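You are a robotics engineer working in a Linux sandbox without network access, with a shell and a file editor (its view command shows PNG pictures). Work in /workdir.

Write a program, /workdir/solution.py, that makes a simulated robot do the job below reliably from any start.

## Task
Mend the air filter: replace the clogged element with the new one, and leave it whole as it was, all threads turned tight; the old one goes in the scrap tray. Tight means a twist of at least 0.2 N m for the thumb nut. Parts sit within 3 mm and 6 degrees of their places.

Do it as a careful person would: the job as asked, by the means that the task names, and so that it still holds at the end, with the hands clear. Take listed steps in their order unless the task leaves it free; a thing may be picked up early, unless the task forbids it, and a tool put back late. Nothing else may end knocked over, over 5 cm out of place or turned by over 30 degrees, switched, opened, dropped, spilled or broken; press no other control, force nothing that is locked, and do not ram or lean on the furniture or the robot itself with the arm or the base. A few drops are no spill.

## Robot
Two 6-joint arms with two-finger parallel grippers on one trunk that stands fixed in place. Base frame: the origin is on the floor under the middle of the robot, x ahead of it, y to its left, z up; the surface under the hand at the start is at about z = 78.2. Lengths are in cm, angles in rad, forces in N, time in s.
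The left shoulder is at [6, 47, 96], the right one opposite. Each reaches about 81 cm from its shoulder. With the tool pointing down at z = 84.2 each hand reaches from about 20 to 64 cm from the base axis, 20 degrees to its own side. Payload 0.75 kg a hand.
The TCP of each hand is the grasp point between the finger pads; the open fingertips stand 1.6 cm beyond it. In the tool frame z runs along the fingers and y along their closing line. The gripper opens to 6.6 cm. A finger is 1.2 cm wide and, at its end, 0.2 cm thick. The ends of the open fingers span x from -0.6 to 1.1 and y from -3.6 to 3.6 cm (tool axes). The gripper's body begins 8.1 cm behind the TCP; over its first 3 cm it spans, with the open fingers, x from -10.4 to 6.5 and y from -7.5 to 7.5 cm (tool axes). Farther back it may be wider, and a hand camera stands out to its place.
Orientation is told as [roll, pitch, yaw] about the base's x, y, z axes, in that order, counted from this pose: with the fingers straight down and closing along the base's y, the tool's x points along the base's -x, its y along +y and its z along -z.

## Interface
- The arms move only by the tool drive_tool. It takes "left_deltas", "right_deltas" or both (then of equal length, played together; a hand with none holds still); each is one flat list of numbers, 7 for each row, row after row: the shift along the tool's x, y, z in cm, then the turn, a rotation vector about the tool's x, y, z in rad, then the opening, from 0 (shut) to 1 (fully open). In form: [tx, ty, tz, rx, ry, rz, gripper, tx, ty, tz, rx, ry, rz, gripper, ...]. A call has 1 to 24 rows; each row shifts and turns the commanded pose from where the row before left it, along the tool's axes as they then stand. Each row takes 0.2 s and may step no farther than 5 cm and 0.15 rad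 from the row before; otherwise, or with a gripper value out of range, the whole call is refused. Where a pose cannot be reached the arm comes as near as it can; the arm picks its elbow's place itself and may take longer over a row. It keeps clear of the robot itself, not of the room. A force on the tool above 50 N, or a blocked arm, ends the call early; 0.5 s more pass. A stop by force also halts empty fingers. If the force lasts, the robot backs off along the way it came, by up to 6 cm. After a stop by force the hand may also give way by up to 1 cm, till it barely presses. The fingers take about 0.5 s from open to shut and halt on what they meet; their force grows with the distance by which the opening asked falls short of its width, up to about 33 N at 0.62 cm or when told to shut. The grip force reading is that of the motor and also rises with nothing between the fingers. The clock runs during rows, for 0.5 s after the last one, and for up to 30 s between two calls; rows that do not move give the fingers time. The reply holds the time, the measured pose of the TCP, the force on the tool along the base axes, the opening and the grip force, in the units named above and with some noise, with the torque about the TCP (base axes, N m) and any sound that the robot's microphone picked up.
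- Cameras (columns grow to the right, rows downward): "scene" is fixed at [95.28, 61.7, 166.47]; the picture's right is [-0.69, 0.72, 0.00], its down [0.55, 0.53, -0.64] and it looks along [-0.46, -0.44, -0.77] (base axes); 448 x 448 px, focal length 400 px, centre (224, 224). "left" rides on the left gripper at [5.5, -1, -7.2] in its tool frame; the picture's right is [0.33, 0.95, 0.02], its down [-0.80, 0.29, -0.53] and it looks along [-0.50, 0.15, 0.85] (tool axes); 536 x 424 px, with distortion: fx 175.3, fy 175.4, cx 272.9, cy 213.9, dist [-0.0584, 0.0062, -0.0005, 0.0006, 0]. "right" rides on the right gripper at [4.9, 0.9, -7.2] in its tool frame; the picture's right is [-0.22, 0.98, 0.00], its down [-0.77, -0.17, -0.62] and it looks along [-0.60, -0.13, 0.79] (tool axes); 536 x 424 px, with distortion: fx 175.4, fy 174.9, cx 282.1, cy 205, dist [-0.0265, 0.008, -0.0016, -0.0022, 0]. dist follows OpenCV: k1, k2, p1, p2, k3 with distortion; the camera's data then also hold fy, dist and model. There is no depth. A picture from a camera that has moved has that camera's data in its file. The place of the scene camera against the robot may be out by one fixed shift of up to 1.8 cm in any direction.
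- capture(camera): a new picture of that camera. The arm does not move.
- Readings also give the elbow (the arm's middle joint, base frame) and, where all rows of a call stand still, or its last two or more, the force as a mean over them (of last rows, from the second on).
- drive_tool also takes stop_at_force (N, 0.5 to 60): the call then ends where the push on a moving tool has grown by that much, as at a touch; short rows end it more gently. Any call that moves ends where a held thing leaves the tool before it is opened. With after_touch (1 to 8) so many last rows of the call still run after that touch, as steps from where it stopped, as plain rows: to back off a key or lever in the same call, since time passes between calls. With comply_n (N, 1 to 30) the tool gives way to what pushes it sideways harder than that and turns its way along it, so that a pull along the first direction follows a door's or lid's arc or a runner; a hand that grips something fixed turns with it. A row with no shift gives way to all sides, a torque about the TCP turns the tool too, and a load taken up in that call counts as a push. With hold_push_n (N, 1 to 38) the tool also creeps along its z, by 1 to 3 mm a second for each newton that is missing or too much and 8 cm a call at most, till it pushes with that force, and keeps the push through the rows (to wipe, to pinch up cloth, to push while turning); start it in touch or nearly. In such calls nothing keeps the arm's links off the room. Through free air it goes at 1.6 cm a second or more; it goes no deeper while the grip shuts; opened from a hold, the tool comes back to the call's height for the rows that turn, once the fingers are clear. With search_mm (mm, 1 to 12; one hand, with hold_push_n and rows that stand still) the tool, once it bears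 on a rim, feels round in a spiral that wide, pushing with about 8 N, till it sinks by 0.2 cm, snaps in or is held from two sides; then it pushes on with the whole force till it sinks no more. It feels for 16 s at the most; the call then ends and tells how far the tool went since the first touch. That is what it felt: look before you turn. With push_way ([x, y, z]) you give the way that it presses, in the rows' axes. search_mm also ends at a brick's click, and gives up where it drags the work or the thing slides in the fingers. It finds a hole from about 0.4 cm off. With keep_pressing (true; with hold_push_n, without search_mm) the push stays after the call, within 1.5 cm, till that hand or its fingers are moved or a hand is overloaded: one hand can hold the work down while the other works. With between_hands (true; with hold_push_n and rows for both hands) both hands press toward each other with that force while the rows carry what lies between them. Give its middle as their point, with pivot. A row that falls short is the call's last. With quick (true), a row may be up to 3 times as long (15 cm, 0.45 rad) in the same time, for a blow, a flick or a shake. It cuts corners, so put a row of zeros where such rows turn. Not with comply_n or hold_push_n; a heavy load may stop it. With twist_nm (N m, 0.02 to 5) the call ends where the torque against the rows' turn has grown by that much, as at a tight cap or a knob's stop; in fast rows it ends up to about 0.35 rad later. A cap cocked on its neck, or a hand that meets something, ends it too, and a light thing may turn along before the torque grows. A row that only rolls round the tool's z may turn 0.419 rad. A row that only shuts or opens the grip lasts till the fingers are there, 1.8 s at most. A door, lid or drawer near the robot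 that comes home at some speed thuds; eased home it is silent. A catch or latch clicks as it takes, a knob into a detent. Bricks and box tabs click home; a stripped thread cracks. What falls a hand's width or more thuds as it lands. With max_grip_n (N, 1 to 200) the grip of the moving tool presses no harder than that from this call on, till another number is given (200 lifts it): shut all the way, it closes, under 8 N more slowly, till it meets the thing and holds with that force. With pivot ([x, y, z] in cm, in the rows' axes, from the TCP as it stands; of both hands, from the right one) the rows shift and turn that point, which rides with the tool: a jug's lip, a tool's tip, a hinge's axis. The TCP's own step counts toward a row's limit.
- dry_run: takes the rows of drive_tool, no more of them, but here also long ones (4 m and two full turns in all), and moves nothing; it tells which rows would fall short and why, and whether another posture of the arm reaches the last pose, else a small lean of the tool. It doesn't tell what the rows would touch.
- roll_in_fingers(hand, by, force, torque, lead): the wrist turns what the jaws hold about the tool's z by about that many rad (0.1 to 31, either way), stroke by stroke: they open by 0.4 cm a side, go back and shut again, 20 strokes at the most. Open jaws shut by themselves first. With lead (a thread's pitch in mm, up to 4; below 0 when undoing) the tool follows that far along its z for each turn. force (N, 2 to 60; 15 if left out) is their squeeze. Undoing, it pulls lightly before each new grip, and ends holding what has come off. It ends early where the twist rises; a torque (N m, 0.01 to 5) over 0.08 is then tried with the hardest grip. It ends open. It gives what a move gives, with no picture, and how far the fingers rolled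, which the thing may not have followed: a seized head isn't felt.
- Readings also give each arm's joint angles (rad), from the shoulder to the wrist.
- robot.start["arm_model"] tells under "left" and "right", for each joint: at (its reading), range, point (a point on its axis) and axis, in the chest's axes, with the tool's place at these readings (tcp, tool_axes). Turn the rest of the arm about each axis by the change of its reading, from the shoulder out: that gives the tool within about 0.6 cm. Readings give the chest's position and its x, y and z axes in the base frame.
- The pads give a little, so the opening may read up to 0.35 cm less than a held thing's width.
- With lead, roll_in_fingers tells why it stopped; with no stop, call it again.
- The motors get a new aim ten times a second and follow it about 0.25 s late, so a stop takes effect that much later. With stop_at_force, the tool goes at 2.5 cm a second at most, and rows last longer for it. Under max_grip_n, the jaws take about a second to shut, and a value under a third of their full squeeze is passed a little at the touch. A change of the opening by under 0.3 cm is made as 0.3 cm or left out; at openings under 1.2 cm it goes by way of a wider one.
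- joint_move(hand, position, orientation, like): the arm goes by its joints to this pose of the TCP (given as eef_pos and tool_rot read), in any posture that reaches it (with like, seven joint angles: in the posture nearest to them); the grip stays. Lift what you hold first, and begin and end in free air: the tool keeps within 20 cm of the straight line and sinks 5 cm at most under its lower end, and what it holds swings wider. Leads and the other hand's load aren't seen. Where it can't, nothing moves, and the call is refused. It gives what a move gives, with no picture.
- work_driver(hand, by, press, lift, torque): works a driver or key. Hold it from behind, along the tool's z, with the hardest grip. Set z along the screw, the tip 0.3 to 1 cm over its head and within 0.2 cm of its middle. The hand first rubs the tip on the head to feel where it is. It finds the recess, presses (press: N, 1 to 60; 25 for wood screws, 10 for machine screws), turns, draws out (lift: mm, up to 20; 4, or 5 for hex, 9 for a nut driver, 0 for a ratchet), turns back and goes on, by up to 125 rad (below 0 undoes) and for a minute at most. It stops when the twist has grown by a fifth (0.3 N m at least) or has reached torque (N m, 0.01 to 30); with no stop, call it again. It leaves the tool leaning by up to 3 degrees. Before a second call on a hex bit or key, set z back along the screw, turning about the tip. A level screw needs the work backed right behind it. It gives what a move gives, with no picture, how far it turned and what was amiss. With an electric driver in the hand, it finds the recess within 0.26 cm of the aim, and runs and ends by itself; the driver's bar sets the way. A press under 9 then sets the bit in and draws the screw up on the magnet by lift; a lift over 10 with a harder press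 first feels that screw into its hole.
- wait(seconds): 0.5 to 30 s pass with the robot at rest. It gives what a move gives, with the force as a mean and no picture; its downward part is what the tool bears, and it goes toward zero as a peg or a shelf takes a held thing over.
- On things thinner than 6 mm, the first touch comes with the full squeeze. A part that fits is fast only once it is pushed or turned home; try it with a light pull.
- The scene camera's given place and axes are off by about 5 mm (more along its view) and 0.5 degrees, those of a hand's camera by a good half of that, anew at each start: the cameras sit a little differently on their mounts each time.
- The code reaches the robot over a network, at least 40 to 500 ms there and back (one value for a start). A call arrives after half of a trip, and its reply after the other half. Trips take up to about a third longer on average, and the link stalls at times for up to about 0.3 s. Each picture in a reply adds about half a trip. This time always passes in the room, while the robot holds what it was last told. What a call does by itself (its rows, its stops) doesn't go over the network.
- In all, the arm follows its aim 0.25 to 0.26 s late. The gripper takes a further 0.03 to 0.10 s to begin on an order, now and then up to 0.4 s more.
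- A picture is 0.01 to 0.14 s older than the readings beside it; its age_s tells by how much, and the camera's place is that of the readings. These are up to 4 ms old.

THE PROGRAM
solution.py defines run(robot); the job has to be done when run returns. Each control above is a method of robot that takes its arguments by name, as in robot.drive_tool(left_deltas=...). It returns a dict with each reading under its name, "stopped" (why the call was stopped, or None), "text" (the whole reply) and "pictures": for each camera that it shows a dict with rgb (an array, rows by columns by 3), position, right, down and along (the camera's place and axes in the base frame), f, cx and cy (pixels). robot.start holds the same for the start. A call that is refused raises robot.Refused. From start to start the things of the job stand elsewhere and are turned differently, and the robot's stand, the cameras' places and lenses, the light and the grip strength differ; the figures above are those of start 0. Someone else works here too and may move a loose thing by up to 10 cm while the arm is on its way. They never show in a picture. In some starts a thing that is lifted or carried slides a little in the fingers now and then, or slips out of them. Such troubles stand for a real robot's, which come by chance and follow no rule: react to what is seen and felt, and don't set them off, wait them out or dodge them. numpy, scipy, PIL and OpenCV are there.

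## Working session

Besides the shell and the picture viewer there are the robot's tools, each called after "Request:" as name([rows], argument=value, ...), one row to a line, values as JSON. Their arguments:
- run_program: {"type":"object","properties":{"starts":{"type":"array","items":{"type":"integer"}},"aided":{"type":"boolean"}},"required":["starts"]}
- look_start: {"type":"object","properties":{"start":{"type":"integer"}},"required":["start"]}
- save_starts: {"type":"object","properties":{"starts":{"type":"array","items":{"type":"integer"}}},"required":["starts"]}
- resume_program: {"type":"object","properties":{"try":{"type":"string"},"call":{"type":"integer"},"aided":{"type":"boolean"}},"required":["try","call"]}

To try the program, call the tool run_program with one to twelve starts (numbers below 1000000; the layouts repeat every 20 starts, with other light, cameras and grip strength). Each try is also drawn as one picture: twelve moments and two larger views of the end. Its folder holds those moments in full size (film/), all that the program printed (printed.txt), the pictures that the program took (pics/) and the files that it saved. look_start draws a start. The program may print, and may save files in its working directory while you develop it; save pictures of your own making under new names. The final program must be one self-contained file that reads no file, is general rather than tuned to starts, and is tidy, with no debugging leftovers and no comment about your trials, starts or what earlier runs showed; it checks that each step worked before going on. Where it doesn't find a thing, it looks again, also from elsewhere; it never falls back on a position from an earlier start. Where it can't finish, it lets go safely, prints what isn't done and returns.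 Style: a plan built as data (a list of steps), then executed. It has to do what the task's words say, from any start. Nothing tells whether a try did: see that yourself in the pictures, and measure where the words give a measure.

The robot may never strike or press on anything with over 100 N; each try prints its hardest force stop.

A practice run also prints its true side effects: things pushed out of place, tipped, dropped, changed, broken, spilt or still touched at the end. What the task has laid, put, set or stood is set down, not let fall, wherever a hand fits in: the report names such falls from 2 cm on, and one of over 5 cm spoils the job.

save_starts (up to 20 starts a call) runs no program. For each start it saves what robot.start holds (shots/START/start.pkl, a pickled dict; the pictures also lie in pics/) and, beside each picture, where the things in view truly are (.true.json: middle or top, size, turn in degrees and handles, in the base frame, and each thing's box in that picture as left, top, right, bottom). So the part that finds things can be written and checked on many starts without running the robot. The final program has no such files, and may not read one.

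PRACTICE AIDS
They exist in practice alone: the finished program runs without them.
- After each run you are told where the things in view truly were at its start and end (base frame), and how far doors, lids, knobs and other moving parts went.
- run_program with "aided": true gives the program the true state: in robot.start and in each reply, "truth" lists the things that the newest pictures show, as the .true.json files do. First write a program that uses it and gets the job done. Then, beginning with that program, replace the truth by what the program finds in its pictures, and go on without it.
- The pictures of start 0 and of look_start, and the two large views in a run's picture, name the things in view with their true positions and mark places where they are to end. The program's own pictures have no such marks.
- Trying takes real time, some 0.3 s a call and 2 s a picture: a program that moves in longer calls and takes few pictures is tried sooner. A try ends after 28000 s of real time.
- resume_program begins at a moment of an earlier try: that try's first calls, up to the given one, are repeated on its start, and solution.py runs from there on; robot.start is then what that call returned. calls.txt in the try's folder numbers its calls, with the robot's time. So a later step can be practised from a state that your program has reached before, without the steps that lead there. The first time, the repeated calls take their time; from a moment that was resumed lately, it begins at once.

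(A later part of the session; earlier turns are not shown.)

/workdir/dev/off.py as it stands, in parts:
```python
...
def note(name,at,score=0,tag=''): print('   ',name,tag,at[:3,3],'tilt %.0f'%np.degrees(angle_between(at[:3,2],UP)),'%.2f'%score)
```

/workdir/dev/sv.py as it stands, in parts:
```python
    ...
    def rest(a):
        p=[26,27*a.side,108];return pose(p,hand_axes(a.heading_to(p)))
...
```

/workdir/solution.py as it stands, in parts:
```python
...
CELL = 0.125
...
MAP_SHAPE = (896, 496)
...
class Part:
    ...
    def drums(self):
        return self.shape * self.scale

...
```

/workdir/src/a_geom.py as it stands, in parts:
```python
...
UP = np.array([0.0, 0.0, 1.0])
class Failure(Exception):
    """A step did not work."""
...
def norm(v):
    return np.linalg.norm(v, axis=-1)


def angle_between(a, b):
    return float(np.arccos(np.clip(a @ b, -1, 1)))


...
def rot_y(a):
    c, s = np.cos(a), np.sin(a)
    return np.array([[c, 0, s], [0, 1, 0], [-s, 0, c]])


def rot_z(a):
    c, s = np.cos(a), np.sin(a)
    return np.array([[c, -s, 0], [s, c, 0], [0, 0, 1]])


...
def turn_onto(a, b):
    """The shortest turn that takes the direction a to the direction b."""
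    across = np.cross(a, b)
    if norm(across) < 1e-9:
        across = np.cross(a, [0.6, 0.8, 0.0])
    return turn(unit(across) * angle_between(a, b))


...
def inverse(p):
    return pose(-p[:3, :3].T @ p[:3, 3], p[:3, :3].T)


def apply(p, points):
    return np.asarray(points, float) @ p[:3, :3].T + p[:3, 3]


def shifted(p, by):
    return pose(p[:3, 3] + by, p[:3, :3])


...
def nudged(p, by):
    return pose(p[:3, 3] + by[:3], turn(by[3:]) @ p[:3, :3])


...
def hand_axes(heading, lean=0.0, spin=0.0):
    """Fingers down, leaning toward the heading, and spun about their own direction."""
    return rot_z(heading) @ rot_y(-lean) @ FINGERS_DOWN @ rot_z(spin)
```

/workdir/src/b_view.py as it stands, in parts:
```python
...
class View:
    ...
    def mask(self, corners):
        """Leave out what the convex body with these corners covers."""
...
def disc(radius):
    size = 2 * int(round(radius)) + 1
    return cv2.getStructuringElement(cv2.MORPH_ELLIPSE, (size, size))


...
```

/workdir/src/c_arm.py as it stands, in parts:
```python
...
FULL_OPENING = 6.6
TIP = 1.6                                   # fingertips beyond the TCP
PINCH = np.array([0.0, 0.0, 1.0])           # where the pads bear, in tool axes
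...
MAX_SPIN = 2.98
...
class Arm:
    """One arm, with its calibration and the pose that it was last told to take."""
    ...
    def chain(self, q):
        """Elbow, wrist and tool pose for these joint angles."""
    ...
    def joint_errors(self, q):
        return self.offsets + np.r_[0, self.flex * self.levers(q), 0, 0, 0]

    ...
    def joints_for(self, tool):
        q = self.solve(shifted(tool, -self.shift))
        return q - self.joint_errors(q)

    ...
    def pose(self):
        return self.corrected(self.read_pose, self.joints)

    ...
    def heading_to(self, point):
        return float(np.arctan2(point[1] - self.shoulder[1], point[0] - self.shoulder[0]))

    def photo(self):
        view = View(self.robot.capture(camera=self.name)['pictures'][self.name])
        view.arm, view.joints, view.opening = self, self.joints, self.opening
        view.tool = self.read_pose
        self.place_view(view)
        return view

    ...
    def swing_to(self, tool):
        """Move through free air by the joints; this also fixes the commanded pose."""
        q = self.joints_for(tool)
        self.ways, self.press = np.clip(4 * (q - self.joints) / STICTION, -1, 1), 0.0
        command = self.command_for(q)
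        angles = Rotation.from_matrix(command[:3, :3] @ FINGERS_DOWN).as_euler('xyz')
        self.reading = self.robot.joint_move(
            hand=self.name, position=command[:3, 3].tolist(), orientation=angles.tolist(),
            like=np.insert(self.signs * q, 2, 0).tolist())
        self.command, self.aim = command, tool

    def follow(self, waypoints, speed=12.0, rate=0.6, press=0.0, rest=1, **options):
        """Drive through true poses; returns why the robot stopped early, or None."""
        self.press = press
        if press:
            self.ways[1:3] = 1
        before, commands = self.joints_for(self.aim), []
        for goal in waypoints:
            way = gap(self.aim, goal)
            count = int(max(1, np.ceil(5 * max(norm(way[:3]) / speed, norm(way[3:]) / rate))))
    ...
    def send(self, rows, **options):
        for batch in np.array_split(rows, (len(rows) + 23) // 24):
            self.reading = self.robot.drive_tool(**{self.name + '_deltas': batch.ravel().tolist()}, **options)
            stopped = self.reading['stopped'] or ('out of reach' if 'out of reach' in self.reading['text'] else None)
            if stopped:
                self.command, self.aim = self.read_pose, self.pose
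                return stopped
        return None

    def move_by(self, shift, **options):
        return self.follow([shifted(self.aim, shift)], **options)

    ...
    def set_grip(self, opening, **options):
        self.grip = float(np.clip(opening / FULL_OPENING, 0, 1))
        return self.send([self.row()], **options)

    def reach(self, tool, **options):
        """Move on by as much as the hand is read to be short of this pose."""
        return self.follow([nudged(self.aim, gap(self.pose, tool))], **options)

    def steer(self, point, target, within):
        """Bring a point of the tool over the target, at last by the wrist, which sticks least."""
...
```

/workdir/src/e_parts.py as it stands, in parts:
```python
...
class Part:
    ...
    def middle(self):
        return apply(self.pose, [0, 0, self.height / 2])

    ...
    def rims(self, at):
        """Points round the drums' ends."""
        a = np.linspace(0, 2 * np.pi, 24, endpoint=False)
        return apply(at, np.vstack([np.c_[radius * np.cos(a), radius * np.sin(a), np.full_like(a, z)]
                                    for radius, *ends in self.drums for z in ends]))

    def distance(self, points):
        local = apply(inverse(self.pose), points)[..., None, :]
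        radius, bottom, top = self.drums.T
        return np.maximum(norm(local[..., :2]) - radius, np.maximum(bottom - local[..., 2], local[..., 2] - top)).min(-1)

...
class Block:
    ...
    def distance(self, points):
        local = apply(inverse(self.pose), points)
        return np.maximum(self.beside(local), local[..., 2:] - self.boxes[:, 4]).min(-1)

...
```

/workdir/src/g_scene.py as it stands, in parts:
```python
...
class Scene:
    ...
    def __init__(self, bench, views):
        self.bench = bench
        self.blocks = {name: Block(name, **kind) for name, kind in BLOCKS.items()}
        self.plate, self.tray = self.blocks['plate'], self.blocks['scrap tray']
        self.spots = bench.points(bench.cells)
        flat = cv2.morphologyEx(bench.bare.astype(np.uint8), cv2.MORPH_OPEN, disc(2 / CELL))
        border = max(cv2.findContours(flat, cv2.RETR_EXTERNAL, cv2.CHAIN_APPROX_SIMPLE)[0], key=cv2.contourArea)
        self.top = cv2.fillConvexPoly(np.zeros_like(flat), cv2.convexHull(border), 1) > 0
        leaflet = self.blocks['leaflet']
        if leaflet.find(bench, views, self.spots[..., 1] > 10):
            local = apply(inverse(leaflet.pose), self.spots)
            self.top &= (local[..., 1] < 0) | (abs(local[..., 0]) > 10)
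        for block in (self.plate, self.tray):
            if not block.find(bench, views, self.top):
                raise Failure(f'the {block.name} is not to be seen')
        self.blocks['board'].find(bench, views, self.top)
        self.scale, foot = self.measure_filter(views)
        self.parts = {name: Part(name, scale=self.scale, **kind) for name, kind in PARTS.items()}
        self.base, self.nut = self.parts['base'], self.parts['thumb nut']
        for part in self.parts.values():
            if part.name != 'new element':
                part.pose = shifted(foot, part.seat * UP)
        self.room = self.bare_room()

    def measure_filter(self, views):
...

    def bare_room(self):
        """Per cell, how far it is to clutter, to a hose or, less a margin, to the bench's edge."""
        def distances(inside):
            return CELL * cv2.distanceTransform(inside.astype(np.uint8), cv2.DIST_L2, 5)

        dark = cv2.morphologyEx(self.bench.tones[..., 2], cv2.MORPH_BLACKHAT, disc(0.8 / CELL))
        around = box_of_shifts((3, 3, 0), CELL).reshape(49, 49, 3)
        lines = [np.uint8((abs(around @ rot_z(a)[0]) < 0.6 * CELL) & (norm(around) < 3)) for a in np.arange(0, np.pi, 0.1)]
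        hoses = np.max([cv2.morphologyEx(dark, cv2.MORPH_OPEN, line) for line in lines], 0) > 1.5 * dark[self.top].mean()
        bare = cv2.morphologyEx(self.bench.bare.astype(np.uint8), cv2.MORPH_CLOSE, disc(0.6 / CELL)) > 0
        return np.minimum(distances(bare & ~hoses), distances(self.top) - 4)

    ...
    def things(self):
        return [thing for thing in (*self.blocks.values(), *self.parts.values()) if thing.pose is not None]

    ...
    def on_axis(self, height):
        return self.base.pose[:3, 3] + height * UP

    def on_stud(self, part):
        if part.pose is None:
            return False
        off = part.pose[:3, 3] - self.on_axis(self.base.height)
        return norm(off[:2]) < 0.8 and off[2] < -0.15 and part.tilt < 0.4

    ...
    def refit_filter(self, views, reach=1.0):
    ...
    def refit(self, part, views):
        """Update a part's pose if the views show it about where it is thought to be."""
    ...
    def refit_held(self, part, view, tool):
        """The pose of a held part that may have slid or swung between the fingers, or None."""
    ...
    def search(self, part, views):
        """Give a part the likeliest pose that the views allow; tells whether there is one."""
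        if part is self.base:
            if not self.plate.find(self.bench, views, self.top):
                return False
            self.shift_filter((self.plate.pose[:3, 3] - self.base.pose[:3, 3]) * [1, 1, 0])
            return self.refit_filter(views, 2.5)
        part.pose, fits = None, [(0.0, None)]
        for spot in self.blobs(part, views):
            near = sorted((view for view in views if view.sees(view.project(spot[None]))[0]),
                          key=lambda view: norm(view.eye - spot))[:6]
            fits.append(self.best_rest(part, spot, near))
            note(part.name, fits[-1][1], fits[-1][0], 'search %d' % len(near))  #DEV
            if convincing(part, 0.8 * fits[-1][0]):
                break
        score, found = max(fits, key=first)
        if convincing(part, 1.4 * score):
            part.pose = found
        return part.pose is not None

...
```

View /workdir/pics/a.png

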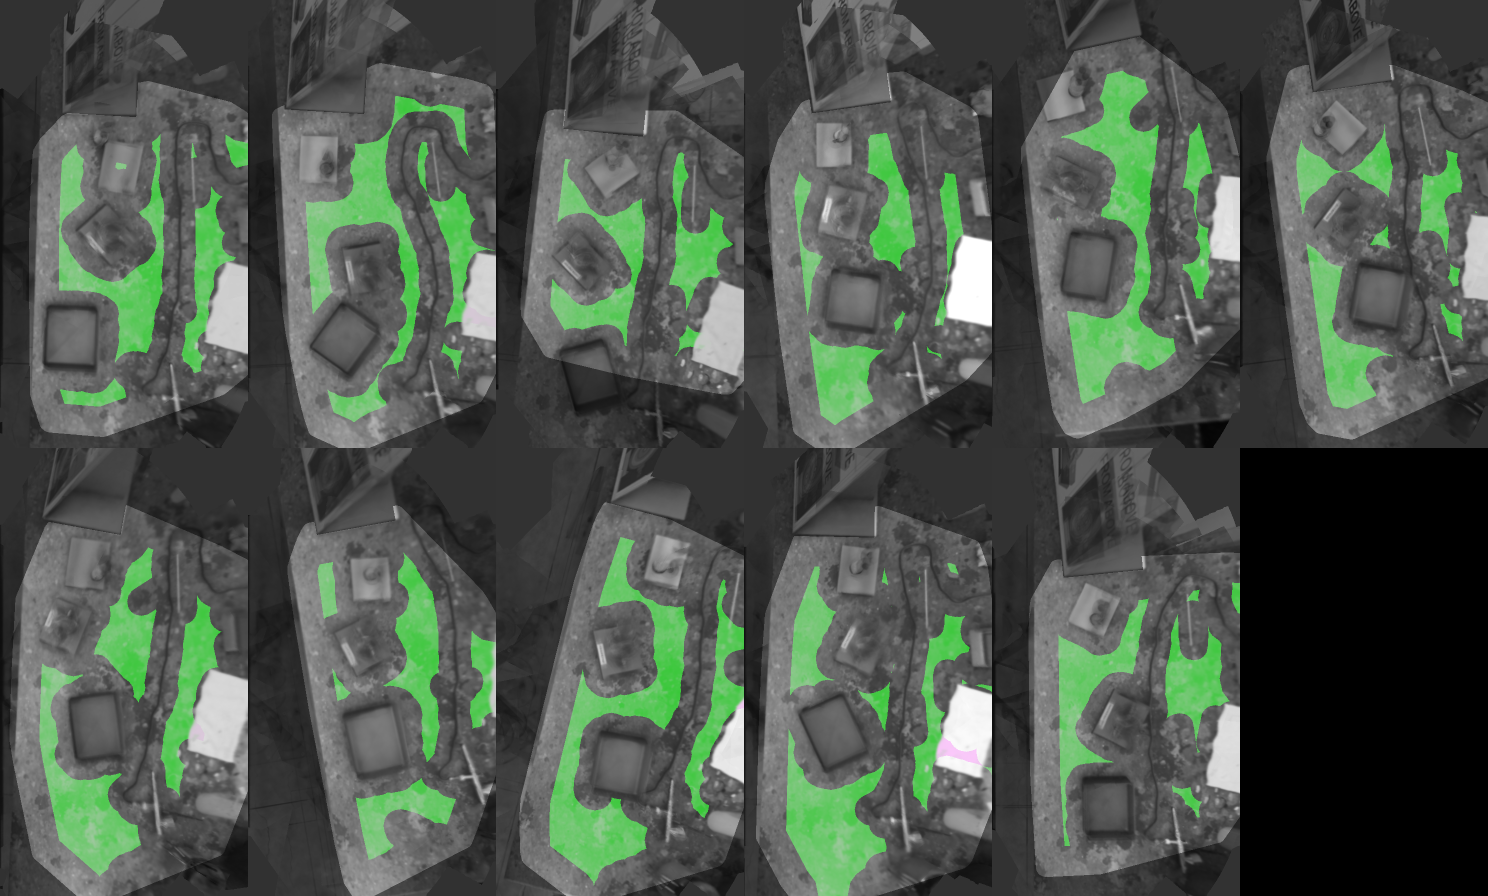

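```bash
cd /workdir && python - <<'E'
s=open('src/g_scene.py').read()
a=s.index("        border = max(cv2");b=s.index("        self.scale, foot =")
s=s[:a]+'''        patches = cv2.findContours(flat, cv2.RETR_EXTERNAL, cv2.CHAIN_APPROX_SIMPLE)[0]
        sure, likely = (cv2.fillConvexPoly(np.zeros_like(flat), cv2.convexHull(border), 1)
                        for border in (max(patches, key=cv2.contourArea), np.vstack(patches)))
        self.room = self.bare_room(sure > 0)
        self.open = np.ones(MAP_SHAPE, bool)
        leaflet = self.blocks['leaflet']
        if leaflet.find(bench, views, self.spots[..., 1] > 10):
            local = apply(inverse(leaflet.pose), self.spots)
            self.open = (local[..., 1] < 0) | (abs(local[..., 0]) > 10)
        self.top = self.open & (cv2.dilate(likely, disc(2 / CELL)) > 0)
        for block in (self.plate, self.tray):
            if not block.find(bench, views, self.open):
                raise Failure(f'the {block.name} is not to be seen')
        self.blocks['board'].find(bench, views, self.open)
'''+s[b:]
s=s.replace("        self.room = self.bare_room()\n","").replace("def bare_room(self):","def bare_room(self, top):").replace("dark[self.top].mean()","dark[top].mean()").replace("distances(self.top) - 4","distances(top) - 4").replace("self.plate.find(self.bench, views, self.top)","self.plate.find(self.bench, views, self.open)")
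open('src/g_scene.py','w').write(s)
E
cat > src/h_plan.py <<'E'


# ---------------------------------------------------------------- choosing poses and paths

BODY = np.array([(x, y, z) for x in np.linspace(-10.4, 6.5, 7) for y in np.linspace(-7.5, 7.5, 6) for z in (-8.1, -13)]
                + [(x, y, -6.5) for x in (4, 6.5) for y in (-2, 2)])
FINGER_EDGES = np.array([(x + wider * share, y + thicker * share, TIP - 6 * share)
                         for share in (0, 0.2, 0.4, 0.7, 1.0) for x, wider in ((-0.6, -1.3), (0.7, 2.0))
                         for y, thicker in ((0, 0.4), (0.3, 2.0))])
ARM_RADIUS = 4.0
TRAVEL_HEIGHT = 15.0                        # of fingertips and load: above the filter


def lean_of(tool):
    return angle_between(tool[:3, 2], -UP)


class Planner:
    """Rates and picks poses of the hands; a cost is infinite where a pose can't be taken."""

    def __init__(self, scene):
        self.scene = scene

    def clearances(self, arm, q, opening, ignore=(), load=np.zeros((0, 3))):
        """For the bench and each thing, its distances from the fingers with their load and from the arm."""
        elbow, wrist, tool = arm.chain(q + arm.joint_errors(q))
        fingers = FINGER_EDGES + [0, opening / 2, 0]
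        fine = np.vstack([fingers, fingers * [1, -1, 1], load])
        links = np.linspace(wrist, elbow, 8)
        points = np.vstack([apply(tool, fine), apply(tool, BODY), links]) + arm.shift
        distances = np.array([points[:, 2] - self.scene.bench.height]
                             + [thing.distance(points) for thing in self.scene.things() if thing not in ignore])
        distances[:, -len(links):] -= ARM_RADIUS
        return distances[:, :len(fine)].min(1), distances[:, len(fine):].min(1)

    def cost(self, arm, tool, rise=0.0, opening=FULL_OPENING, ignore=()):
        """The cost of coming straight down by `rise` to this pose."""
        strain = arm.strain(tool)
        if np.isfinite(strain):
            strain = max(strain, arm.strain(shifted(tool, rise * UP)))
        q = arm.joints_for(tool)
        if not np.isfinite(strain) or abs(q[5]) > MAX_SPIN - 0.2:
            return np.inf
        fingers, body = self.clearances(arm, q, opening, ignore)
        if fingers.min() < 0.1 or body.min() < 0.6:
            return np.inf
        return strain + np.maximum(1 - fingers[1:] / 1.5, 0).sum() + 2 * np.maximum(1 - body / 3, 0).sum()

    def rise(self, part, threaded):
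        """How far a part is lifted to be free."""
        return self.scene.base.height - part.seat + 1.3 if threaded else max(part.height, 3.5) + 0.5

    @staticmethod
    def opening_for(part):
        return min(FULL_OPENING, 2 * part.hold[0] + 2.2)

    def grasps(self, arm, part):
        """For each pitch of the hand against the part's axis: cost, tool pose, and the part in its axes."""
        axis, rise = part.pose[:3, 2], self.rise(part, self.scene.on_stud(part))
        frame = rot_z(np.arctan2(axis[1], axis[0])) @ rot_y(part.tilt)
        frames = [frame, frame @ rot_y(np.pi)] if part.reversible else [frame]
        tips = FINGER_EDGES[:4] + [0, part.hold[0], 0]
        floor = part.rims(part.pose)[:, 2].min() + 0.25
        for axes, pitch in itertools.product(frames, np.linspace(-np.pi, np.pi, 40, endpoint=False)):
            at, options = pose(part.middle - axes[:, 2] * part.height / 2, axes), []
            for heading in np.linspace(0, 2 * np.pi, 24, endpoint=False):
                hand = axes @ hand_axes(heading, pitch)
                tool = pose(apply(at, part.hold[1] * UP) - hand @ PINCH, hand)
                if lean_of(tool) < 1.15 and abs(hand[2, 1]) < 0.25:
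                    lowest = apply(tool, np.vstack([tips, tips * [1, -1, 1]]))[:, 2].min()
                    short = max(0, floor - lowest)
                    tool = shifted(tool, short * UP)
                    cost = self.cost(arm, tool, rise, self.opening_for(part), [part])
                    options.append((cost + 3 * short + 4 * abs(hand[2, 1]) + lean_of(tool) ** 2, tool))
            cost, tool = min(options, key=first, default=(np.inf, None))
            if np.isfinite(cost):
                yield cost, tool, inverse(tool) @ at

    def placement(self, arm, part, grip, spot, threaded=False, tilts=(0.0,)):
        """Cost and pose of the tool for setting a part, held with this grip, down on a spot."""
        best, rise, opening = (np.inf, None), self.rise(part, threaded), self.opening_for(part)
        pitch = np.arctan2(grip[0, 2], -grip[2, 2])
        for tilt in tilts:
            lean = pitch - np.sign(pitch) * tilt
            if abs(lean) > 1.2 or 5 * tilt > best[0]:
                continue
            for heading in np.linspace(0, 2 * np.pi, 24, endpoint=False):
                tool = pose(axes=hand_axes(heading, lean))
                at = tool @ grip
                tool[:3, 3] = spot - np.r_[apply(at, part.height / 2 * UP)[:2], part.rims(at)[:, 2].min()]
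                cost = self.cost(arm, shifted(tool, 0.2 * UP), rise, opening, [part]) + 5 * tilt + lean ** 2
                if tilt > 0.5 and np.isfinite(cost):
                    regrasp = pose(tool[:3, 3], hand_axes(heading, -0.8 * np.sign(pitch)))
                    cost += min(4, self.cost(arm, shifted(regrasp, UP), rise, opening, [part]))
                best = min(best, (cost + 0.02 * abs(arm.joints_for(tool)[5]), tool), key=first)
        return best

    def free_spots(self, part, arms):
        """A few bare places with room for a part, handy for these arms and apart from the rest."""
        scene = self.scene
        spots = scene.spots[::8, ::8]
        room = scene.room[::8, ::8] - part.radius
        costs = 0.03 * norm(spots - scene.on_axis(0))
        for thing in scene.things():
            if isinstance(thing, Block):
                room = np.minimum(room, thing.distance(spots) - part.radius)
                costs += 0.2 * np.maximum(0, 0.4 * thing.boxes[:, 4].max() - thing.distance(spots))
            elif thing is not part:
                apart = norm((spots - thing.middle)[..., :2]) - thing.radius - part.radius
                room = np.minimum(room, apart - 1)
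                costs += 0.15 * np.maximum(0, 4 + 0.3 * thing.height - apart)
        costs += np.where(room > 0.3, 0.5 * np.maximum(0, 2.5 - room), np.inf)
        for arm in arms:
            costs += 0.12 * np.maximum(0, norm((spots - arm.shoulder)[..., :2]) - 54)
        for _ in range(4):
            index = np.unravel_index(costs.argmin(), costs.shape)
            if np.isfinite(costs[index]):
                yield costs[index], spots[index]
            costs[norm(spots - spots[index]) < 6] = np.inf

    def viewpoint(self, arm, point, distance, spin):
        """Cost and pose of the tool for pointing at a point from about this distance."""
        options = []
        for lean, farther, aside in itertools.product((0, 0.3, 0.6, 0.9, 1.15), (0, 4, 9), (0, -0.5, 0.5)):
            axes = hand_axes(arm.heading_to(point), lean, spin + aside)
            tool = pose(point - (distance + farther) * axes[:, 2], axes)
            cost = self.cost(arm, shifted(tool, -UP), 1.0)
            options.append((cost + lean + 0.12 * farther + 0.5 * abs(aside), tool))
        return min(options, key=first)

    @staticmethod
    def raised(arm, tool, height):
        """The pose lifted to at least this height, and drawn in or leant as far as that takes."""
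        heading = rot_z(arm.heading_to(tool[:3, 3]))
        for back, lean in sorted(itertools.product(range(0, 24, 2), (0, 0.25, 0.5)), key=lambda o: o[0] + 40 * o[1]):
            above = nudged(tool, np.r_[max(0, height - tool[2, 3]) * UP - back * heading[:, 0], -lean * heading[:, 1]])
            if np.isfinite(arm.strain(above)):
                return above
        return tool

    def route(self, arm, goal, ignore=(), load=np.zeros((0, 3))):
        """Poses to swing through to the goal: as low as keeps clear of everything."""
        start, routes = arm.pose, []
        below = -min((np.vstack([load, TIP * UP]) @ tool[2, :3]).min() for tool in (start, goal))
        near = norm((goal - start)[:2, 3]) < 6
        for more in (-99, 0, 4, 8, 12)[0 if near else 1:]:
            height = self.scene.bench.height + TRAVEL_HEIGHT + below + more
            poses = [self.raised(arm, tool, height) for tool in (start, goal) if tool[2, 3] < height - 0.5] + [goal]
            joints = [arm.joints] + [arm.joints_for(tool) for tool in poses]
            least = np.inf
            for a, b in zip(joints, joints[1:]):
                for q in np.linspace(a, b, int(norm((b - a) * [30, 30, 20, 10, 10, 6])) + 2):
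                    least = min(least, np.min(self.clearances(arm, q, arm.opening, ignore, load)))
            routes.append((min(least, 2.0) - 0.1 * len(routes), poses))
            if least > 2:
                break
        return max(routes, key=first)[1]
E
cat > src/i_job.py <<'E'


# ---------------------------------------------------------------- handling

SURVEY = [  # x, y toward the arm's side, z, lean and spin of the poses that map the bench
    (33, 22, 106, 0.25, 0.3), (44, 14, 106, 0.3, -0.9), (49, 10, 100, 0.5, 0.0),
    (44, 2, 101, 0.45, 1.0), (38, -4, 101, 0.4, -0.5), (33, 4, 101, 0.0, 1.9),
    (34, 10, 100, 0.0, 0.4), (34, 10, 100, 0.0, -1.6), (27, 14, 101, -0.35, 0.0)]
REST = (26, 38, 110)
CARRYING_GRIP = 14
GUARD = dict(speed=2.5, stop_at_force=25)


class Handler:
    """Looks at parts, and takes and puts them, with one arm at work and the other at rest."""

    def __init__(self, robot):
        self.robot = robot
        self.arms = [Arm(robot, 'left'), Arm(robot, 'right')]
        self.arm = self.scene = self.planner = None
        self.held = self.grip = None

    # moving
    @staticmethod
    def rest_pose(arm):
        point = np.multiply(REST, [1, arm.side, 1])
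        return pose(point, hand_axes(arm.heading_to(point), 0.2))

    def use(self, arm):
        if self.arm not in (arm, None):
            self.travel(self.rest_pose(self.arm))
        self.arm = arm

    def travel(self, goal):
        load = ([self.held], self.held.rims(self.grip)) if self.held else ()
        for tool in self.planner.route(self.arm, goal, *load):
            self.check(self.arm.swing_to(tool))

    def check(self, stopped):
        """After a move: the load is still there, and nothing was in the way."""
        part = self.held
        if part:
            part.pose = self.arm.pose @ self.grip
            if self.arm.opening < part.hold[0]:
                self.held = None
                raise Failure(f'the {part.name} slipped out of the fingers')
        if stopped:
            raise Failure(f'the {self.arm.name} arm stopped: {stopped}')

    # looking
    def tour(self):
        """Pictures of the whole bench."""
        views = []
        self.use(None)
        for arm in self.arms:
            arm.swing_to(self.rest_pose(arm))
        for arm in self.arms:
            for x, y, z, lean, spin in SURVEY:
                point = (x, arm.side * y, z)
                tool = pose(point, hand_axes(arm.heading_to(point), lean, -arm.side * spin))
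                if np.isfinite(arm.strain(tool)):
                    arm.swing_to(tool)
                    arm.set_grip(FULL_OPENING)
                    views.append(arm.photo())
            arm.swing_to(self.rest_pose(arm))
        return views

    def look(self, point, distance, spins=(-1.2, 1.2)):
        """Pictures of a point from several sides."""
        plans = {arm: [self.planner.viewpoint(arm, point, distance, spin) for spin in spins]
                 for arm in ([self.arm] if self.held else self.arms)}
        self.use(min(plans, key=lambda arm: np.mean([min(cost, 9) for cost, _ in plans[arm]]) - 2 * (arm is self.arm)))
        views = []
        for cost, tool in plans[self.arm][::1 if self.arm.joints[5] < 0 else -1]:
            if np.isfinite(cost):
                self.travel(tool)
                self.check(self.arm.set_grip(0 if self.held else FULL_OPENING))
                views.append(self.arm.photo())
                if self.held:
                    views[-1].mask(self.held.rims(self.held.pose))
        return views

    def inspect(self, part):
        """Look closely at where a part is thought to be; tells whether it is there."""
        top = self.scene.base if self.scene.on_stud(part) else part
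        point = np.r_[part.middle[:2], top.rims(top.pose)[:, 2].max()]
        return self.scene.refit(part, self.look(point, 5))

    def find(self, part):
        """Look for a part where it was, then round about, then all over the bench."""
        scene, last = self.scene, part.pose
        if last is not None and self.inspect(part):
            return
        wanted = [scene.base, part] if scene.on_stud(part) and part is not scene.base else [part]
        for wide in (False, True, True):
            if wide or last is None:
                views = self.tour()
            else:
                views = self.look(np.r_[last[:2, 3], scene.bench.height], 19, (-2.3, -0.8, 0.8, 2.3))
            for each in wanted:
                if scene.search(each, views) and part.pose is not None and self.inspect(part):
                    return
        raise Failure(f'the {part.name} is nowhere to be seen')

    def watch_load(self):
        """Take a picture, and note from it how the load now sits in the fingers."""
        part, view, tool = self.held, self.arm.photo(), self.arm.pose
        part.pose = tool @ self.grip
        found = self.scene.refit_held(part, view, tool)
        if found is not None and (norm((found - part.pose)[:3, 3]) > 0.12 or norm((found - part.pose)[:3, 2]) > 0.07):
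            note('regrip', inverse(part.pose) @ found)  #DEV
            part.pose, self.grip = found, inverse(tool) @ found
        return view

    # taking
    def shut_on(self, part, force):
        self.check(self.arm.set_grip(0, max_grip_n=force))
        if not 2 * part.drums[:, 0].min() - 0.7 < self.arm.opening < 2 * part.radius + 0.4:
            raise Failure(f'the fingers missed the {part.name}')

    def approach(self, part, tool, rise):
        """Bring the open fingers round a part, making sure on the way that it is still there."""
        arm, before = self.arm, part.middle
        self.travel(shifted(tool, rise * UP))
        self.check(arm.set_grip(self.planner.opening_for(part)))
        if not self.scene.refit(part, [arm.photo()]):
            raise Failure(f'the {part.name} is not where it was')
        tool = shifted(tool, part.middle - before)
        arm.steer(PINCH, apply(tool, PINCH), 0.2)
        self.check(arm.move_by((tool[2, 3] + 1 - arm.pose[2, 3]) * UP, **GUARD))
        self.check(arm.reach(tool, **GUARD))
        if arm.pose[2, 3] > tool[2, 3] + 0.45:
            raise Failure(f'the fingers met something beside the {part.name}')
        arm.steer(PINCH, apply(tool, PINCH), 0.07)

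    def take(self, part, tool):
        arm, rise = self.arm, self.planner.rise(part, self.scene.on_stud(part))
        self.approach(part, tool, rise)
        self.shut_on(part, CARRYING_GRIP)
        self.scene.refit(part, [arm.photo()])
        if part.reversible and part.pose[:3, 2] @ (apply(tool, PINCH) - part.middle) < 0:
            part.pose = part.pose @ pose(part.height * UP, rot_y(np.pi))
        self.held, self.grip = part, inverse(arm.pose) @ part.pose
        self.check(arm.move_by(rise * UP, speed=4))
        self.watch_load()

    # putting
    def release(self, rise):
        part, arm = self.held, self.arm
        part.pose, self.held = arm.pose @ self.grip, None
        self.check(arm.set_grip(max(self.planner.opening_for(part), arm.opening + 1)))
        self.check(arm.move_by(rise * UP, speed=6))

    def set_down(self, tool):
        """Stand the load where it would be with the tool in this pose."""
        part, arm, rise = self.held, self.arm, self.planner.rise(self.held, False)
        at = tool @ self.grip
        level = part.rims(at)[:, 2].min()
        self.travel(shifted(tool, rise * UP))
        self.watch_load()
        self.check(arm.reach(self.tool_for(shifted(at, 1.2 * UP)), **GUARD))
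        self.watch_load()
        for _ in range(2):
            self.check(arm.move_by((level - 0.3 - part.rims(part.pose)[:, 2].min()) * UP, **GUARD))
            if part.rims(part.pose)[:, 2].min() < level + 0.2:
                break
        note('down', part.pose, part.rims(part.pose)[:, 2].min() - level)  #DEV
        self.release(rise)

    def tool_for(self, at):
        """The nearest pose of the tool that gives the load this place and axis."""
        tool = self.arm.pose
        axes = turn_onto((tool @ self.grip)[:3, 2], at[:3, 2]) @ tool[:3, :3]
        return pose(at[:3, 3] - axes @ self.grip[:3, 3], axes)

    def thread_on(self, tool, height):
        """Lower the load over the stud till it rests at this height."""
        part, arm, scene = self.held, self.arm, self.scene
        rise = self.planner.rise(part, True)
        self.travel(shifted(tool, rise * UP))
        if not scene.refit_filter([self.watch_load()]):
            raise Failure('the filter is not where it was')
        for gate in part.gates:
            self.pass_gate(gate)
        self.check(arm.reach(self.tool_for(pose(scene.on_axis(min(height + 0.8, gate - 0.55)))), **GUARD))
        self.watch_load()
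        for _ in range(3):
            self.check(arm.move_by((scene.on_axis(height - 0.3) - part.pose[:3, 3]) * UP, **GUARD))
            if part.pose[2, 3] < scene.on_axis(height + 0.12)[2]:
                break
            arm.steer(self.grip[:3, 3], scene.on_axis(0), 0.04)
        note('seated', part.pose, part.pose[2, 3] - scene.on_axis(height)[2])  #DEV
        self.release(rise)

    def pass_gate(self, gate):
        """Centre the load just above where it could catch, and feel round till it goes by."""
        part, arm, scene = self.held, self.arm, self.scene
        for count in range(14):
            self.check(arm.reach(self.tool_for(pose(scene.on_axis(gate + 0.4))), **GUARD))
            scene.refit_filter([self.watch_load()], 0.5)
            aside = 0.07 * np.sqrt(count) * rot_z(2.4 * count)[:, 0]
            bore = apply(self.grip, (scene.base.height - gate) * UP * part.glassy)
            arm.steer(bore, scene.on_axis(0) + aside, 0.03)
            self.check(arm.move_by((scene.on_axis(gate - 0.55) - (arm.pose @ self.grip)[:3, 3]) * UP, **GUARD))
            self.watch_load()
            note('gate', shifted(part.pose, -scene.on_axis(gate)), count)  #DEV
            if part.pose[2, 3] < scene.on_axis(gate - 0.28)[2]:
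                return
            self.check(arm.move_by(1.8 * UP, speed=4))
        raise Failure(f'the {part.name} does not go over the stud')
E
python - <<'E'
s=open('/workdir/src/c_arm.py').read()
s=s.replace('''        self.command, self.aim = command, tool
''','''        self.command, self.aim = command, tool
        return self.stop()

    def stop(self):
        """Why the last call ended early, or None; the arm then holds the pose it got to."""
        reason = self.reading['stopped'] or ('out of reach' if 'out of reach' in self.reading['text'] else None)
        if reason:
            self.command, self.aim = self.read_pose, self.pose
        return reason
''')
s=s.replace('''            stopped = self.reading['stopped'] or ('out of reach' if 'out of reach' in self.reading['text'] else None)
            if stopped:
                self.command, self.aim = self.read_pose, self.pose
                return stopped
        return None
''','''            if self.stop():
                break
        return self.stop()
''')
open('/workdir/src/c_arm.py','w').write(s)
E
grep -h "\[" runs/010_start25/printed.txt | grep -v "F \[" | head -20; grep -h "^  \[[0-9]* " runs/008_start25/printed.txt runs/009_start25/printed.txt | cut -c1-260 | head -20
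```

```text
scale 0.9399684491715024 off [ 0.14 -0.42 -0.18]
  nut fit [0.01 0.03 0.12] 0.76
  nut fit [0.   0.03 0.21] 0.76
  nut fit [0.01 0.03 0.33] 0.76
  nut fit [0.01 0.03 0.43] 0.77
  nut fit [0.01 0.03 0.54] 0.78
  nut fit [0.02 0.02 0.59] 0.76
  nut fit [ 0.01 -0.02  0.62] 0.78
  nut fit [ 0.02 -0.01  0.62] 0.75
[[ -4. -12.  -8.  -1.   3.  -5.]
 [  5.  13.   6.   1.   4.   5.]]
  [95 roll_in_fingers] fingers rolled: -1.763 | strokes: 3
  [98 roll_in_fingers] fingers rolled: -1.885 | strokes: 4
  [101 roll_in_fingers] fingers rolled: -2.827 | strokes: 4
  [104 roll_in_fingers] fingers rolled: -2.827 | strokes: 4
  [107 roll_in_fingers] fingers rolled: 0.0 | strokes: 0 | stopped: the grip shut on nothing
  [258 drive_tool] stopped in row 2 (left hand): the held thing left the tool; the commanded pose is now the measured one
  [272 drive_tool] stops so far: 1, the hardest at 52 N | stopped in row 3 (left hand): the force on the tool passed its limit at 52 N (the readings are from after the stop); the commanded pose is now the measured one
  [274 drive_tool] stops so far: 1, the hardest at 52 N
  [276 drive_tool] stops so far: 1, the hardest at 52 N
  [278 drive_tool] stops so far: 1, the hardest at 52 N
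  [280 drive_tool] stops so far: 1, the hardest at 52 N
  [281 joint_move] stops so far: 1, the hardest at 52 N
  [282 drive_tool] stops so far: 1, the hardest at 52 N
  [284 joint_move] stops so far: 1, the hardest at 52 N
  [285 drive_tool] stops so far: 1, the hardest at 52 N
  [287 joint_move] stops so far: 1, the hardest at 52 N
  [288 drive_tool] stops so far: 1, the hardest at 52 N
  [290 joint_move] stops so far: 1, the hardest at 52 N
  [291 drive_tool] stops so far: 1, the hardest at 52 N
  [292 drive_tool] stops so far: 1, the hardest at 52 N
```

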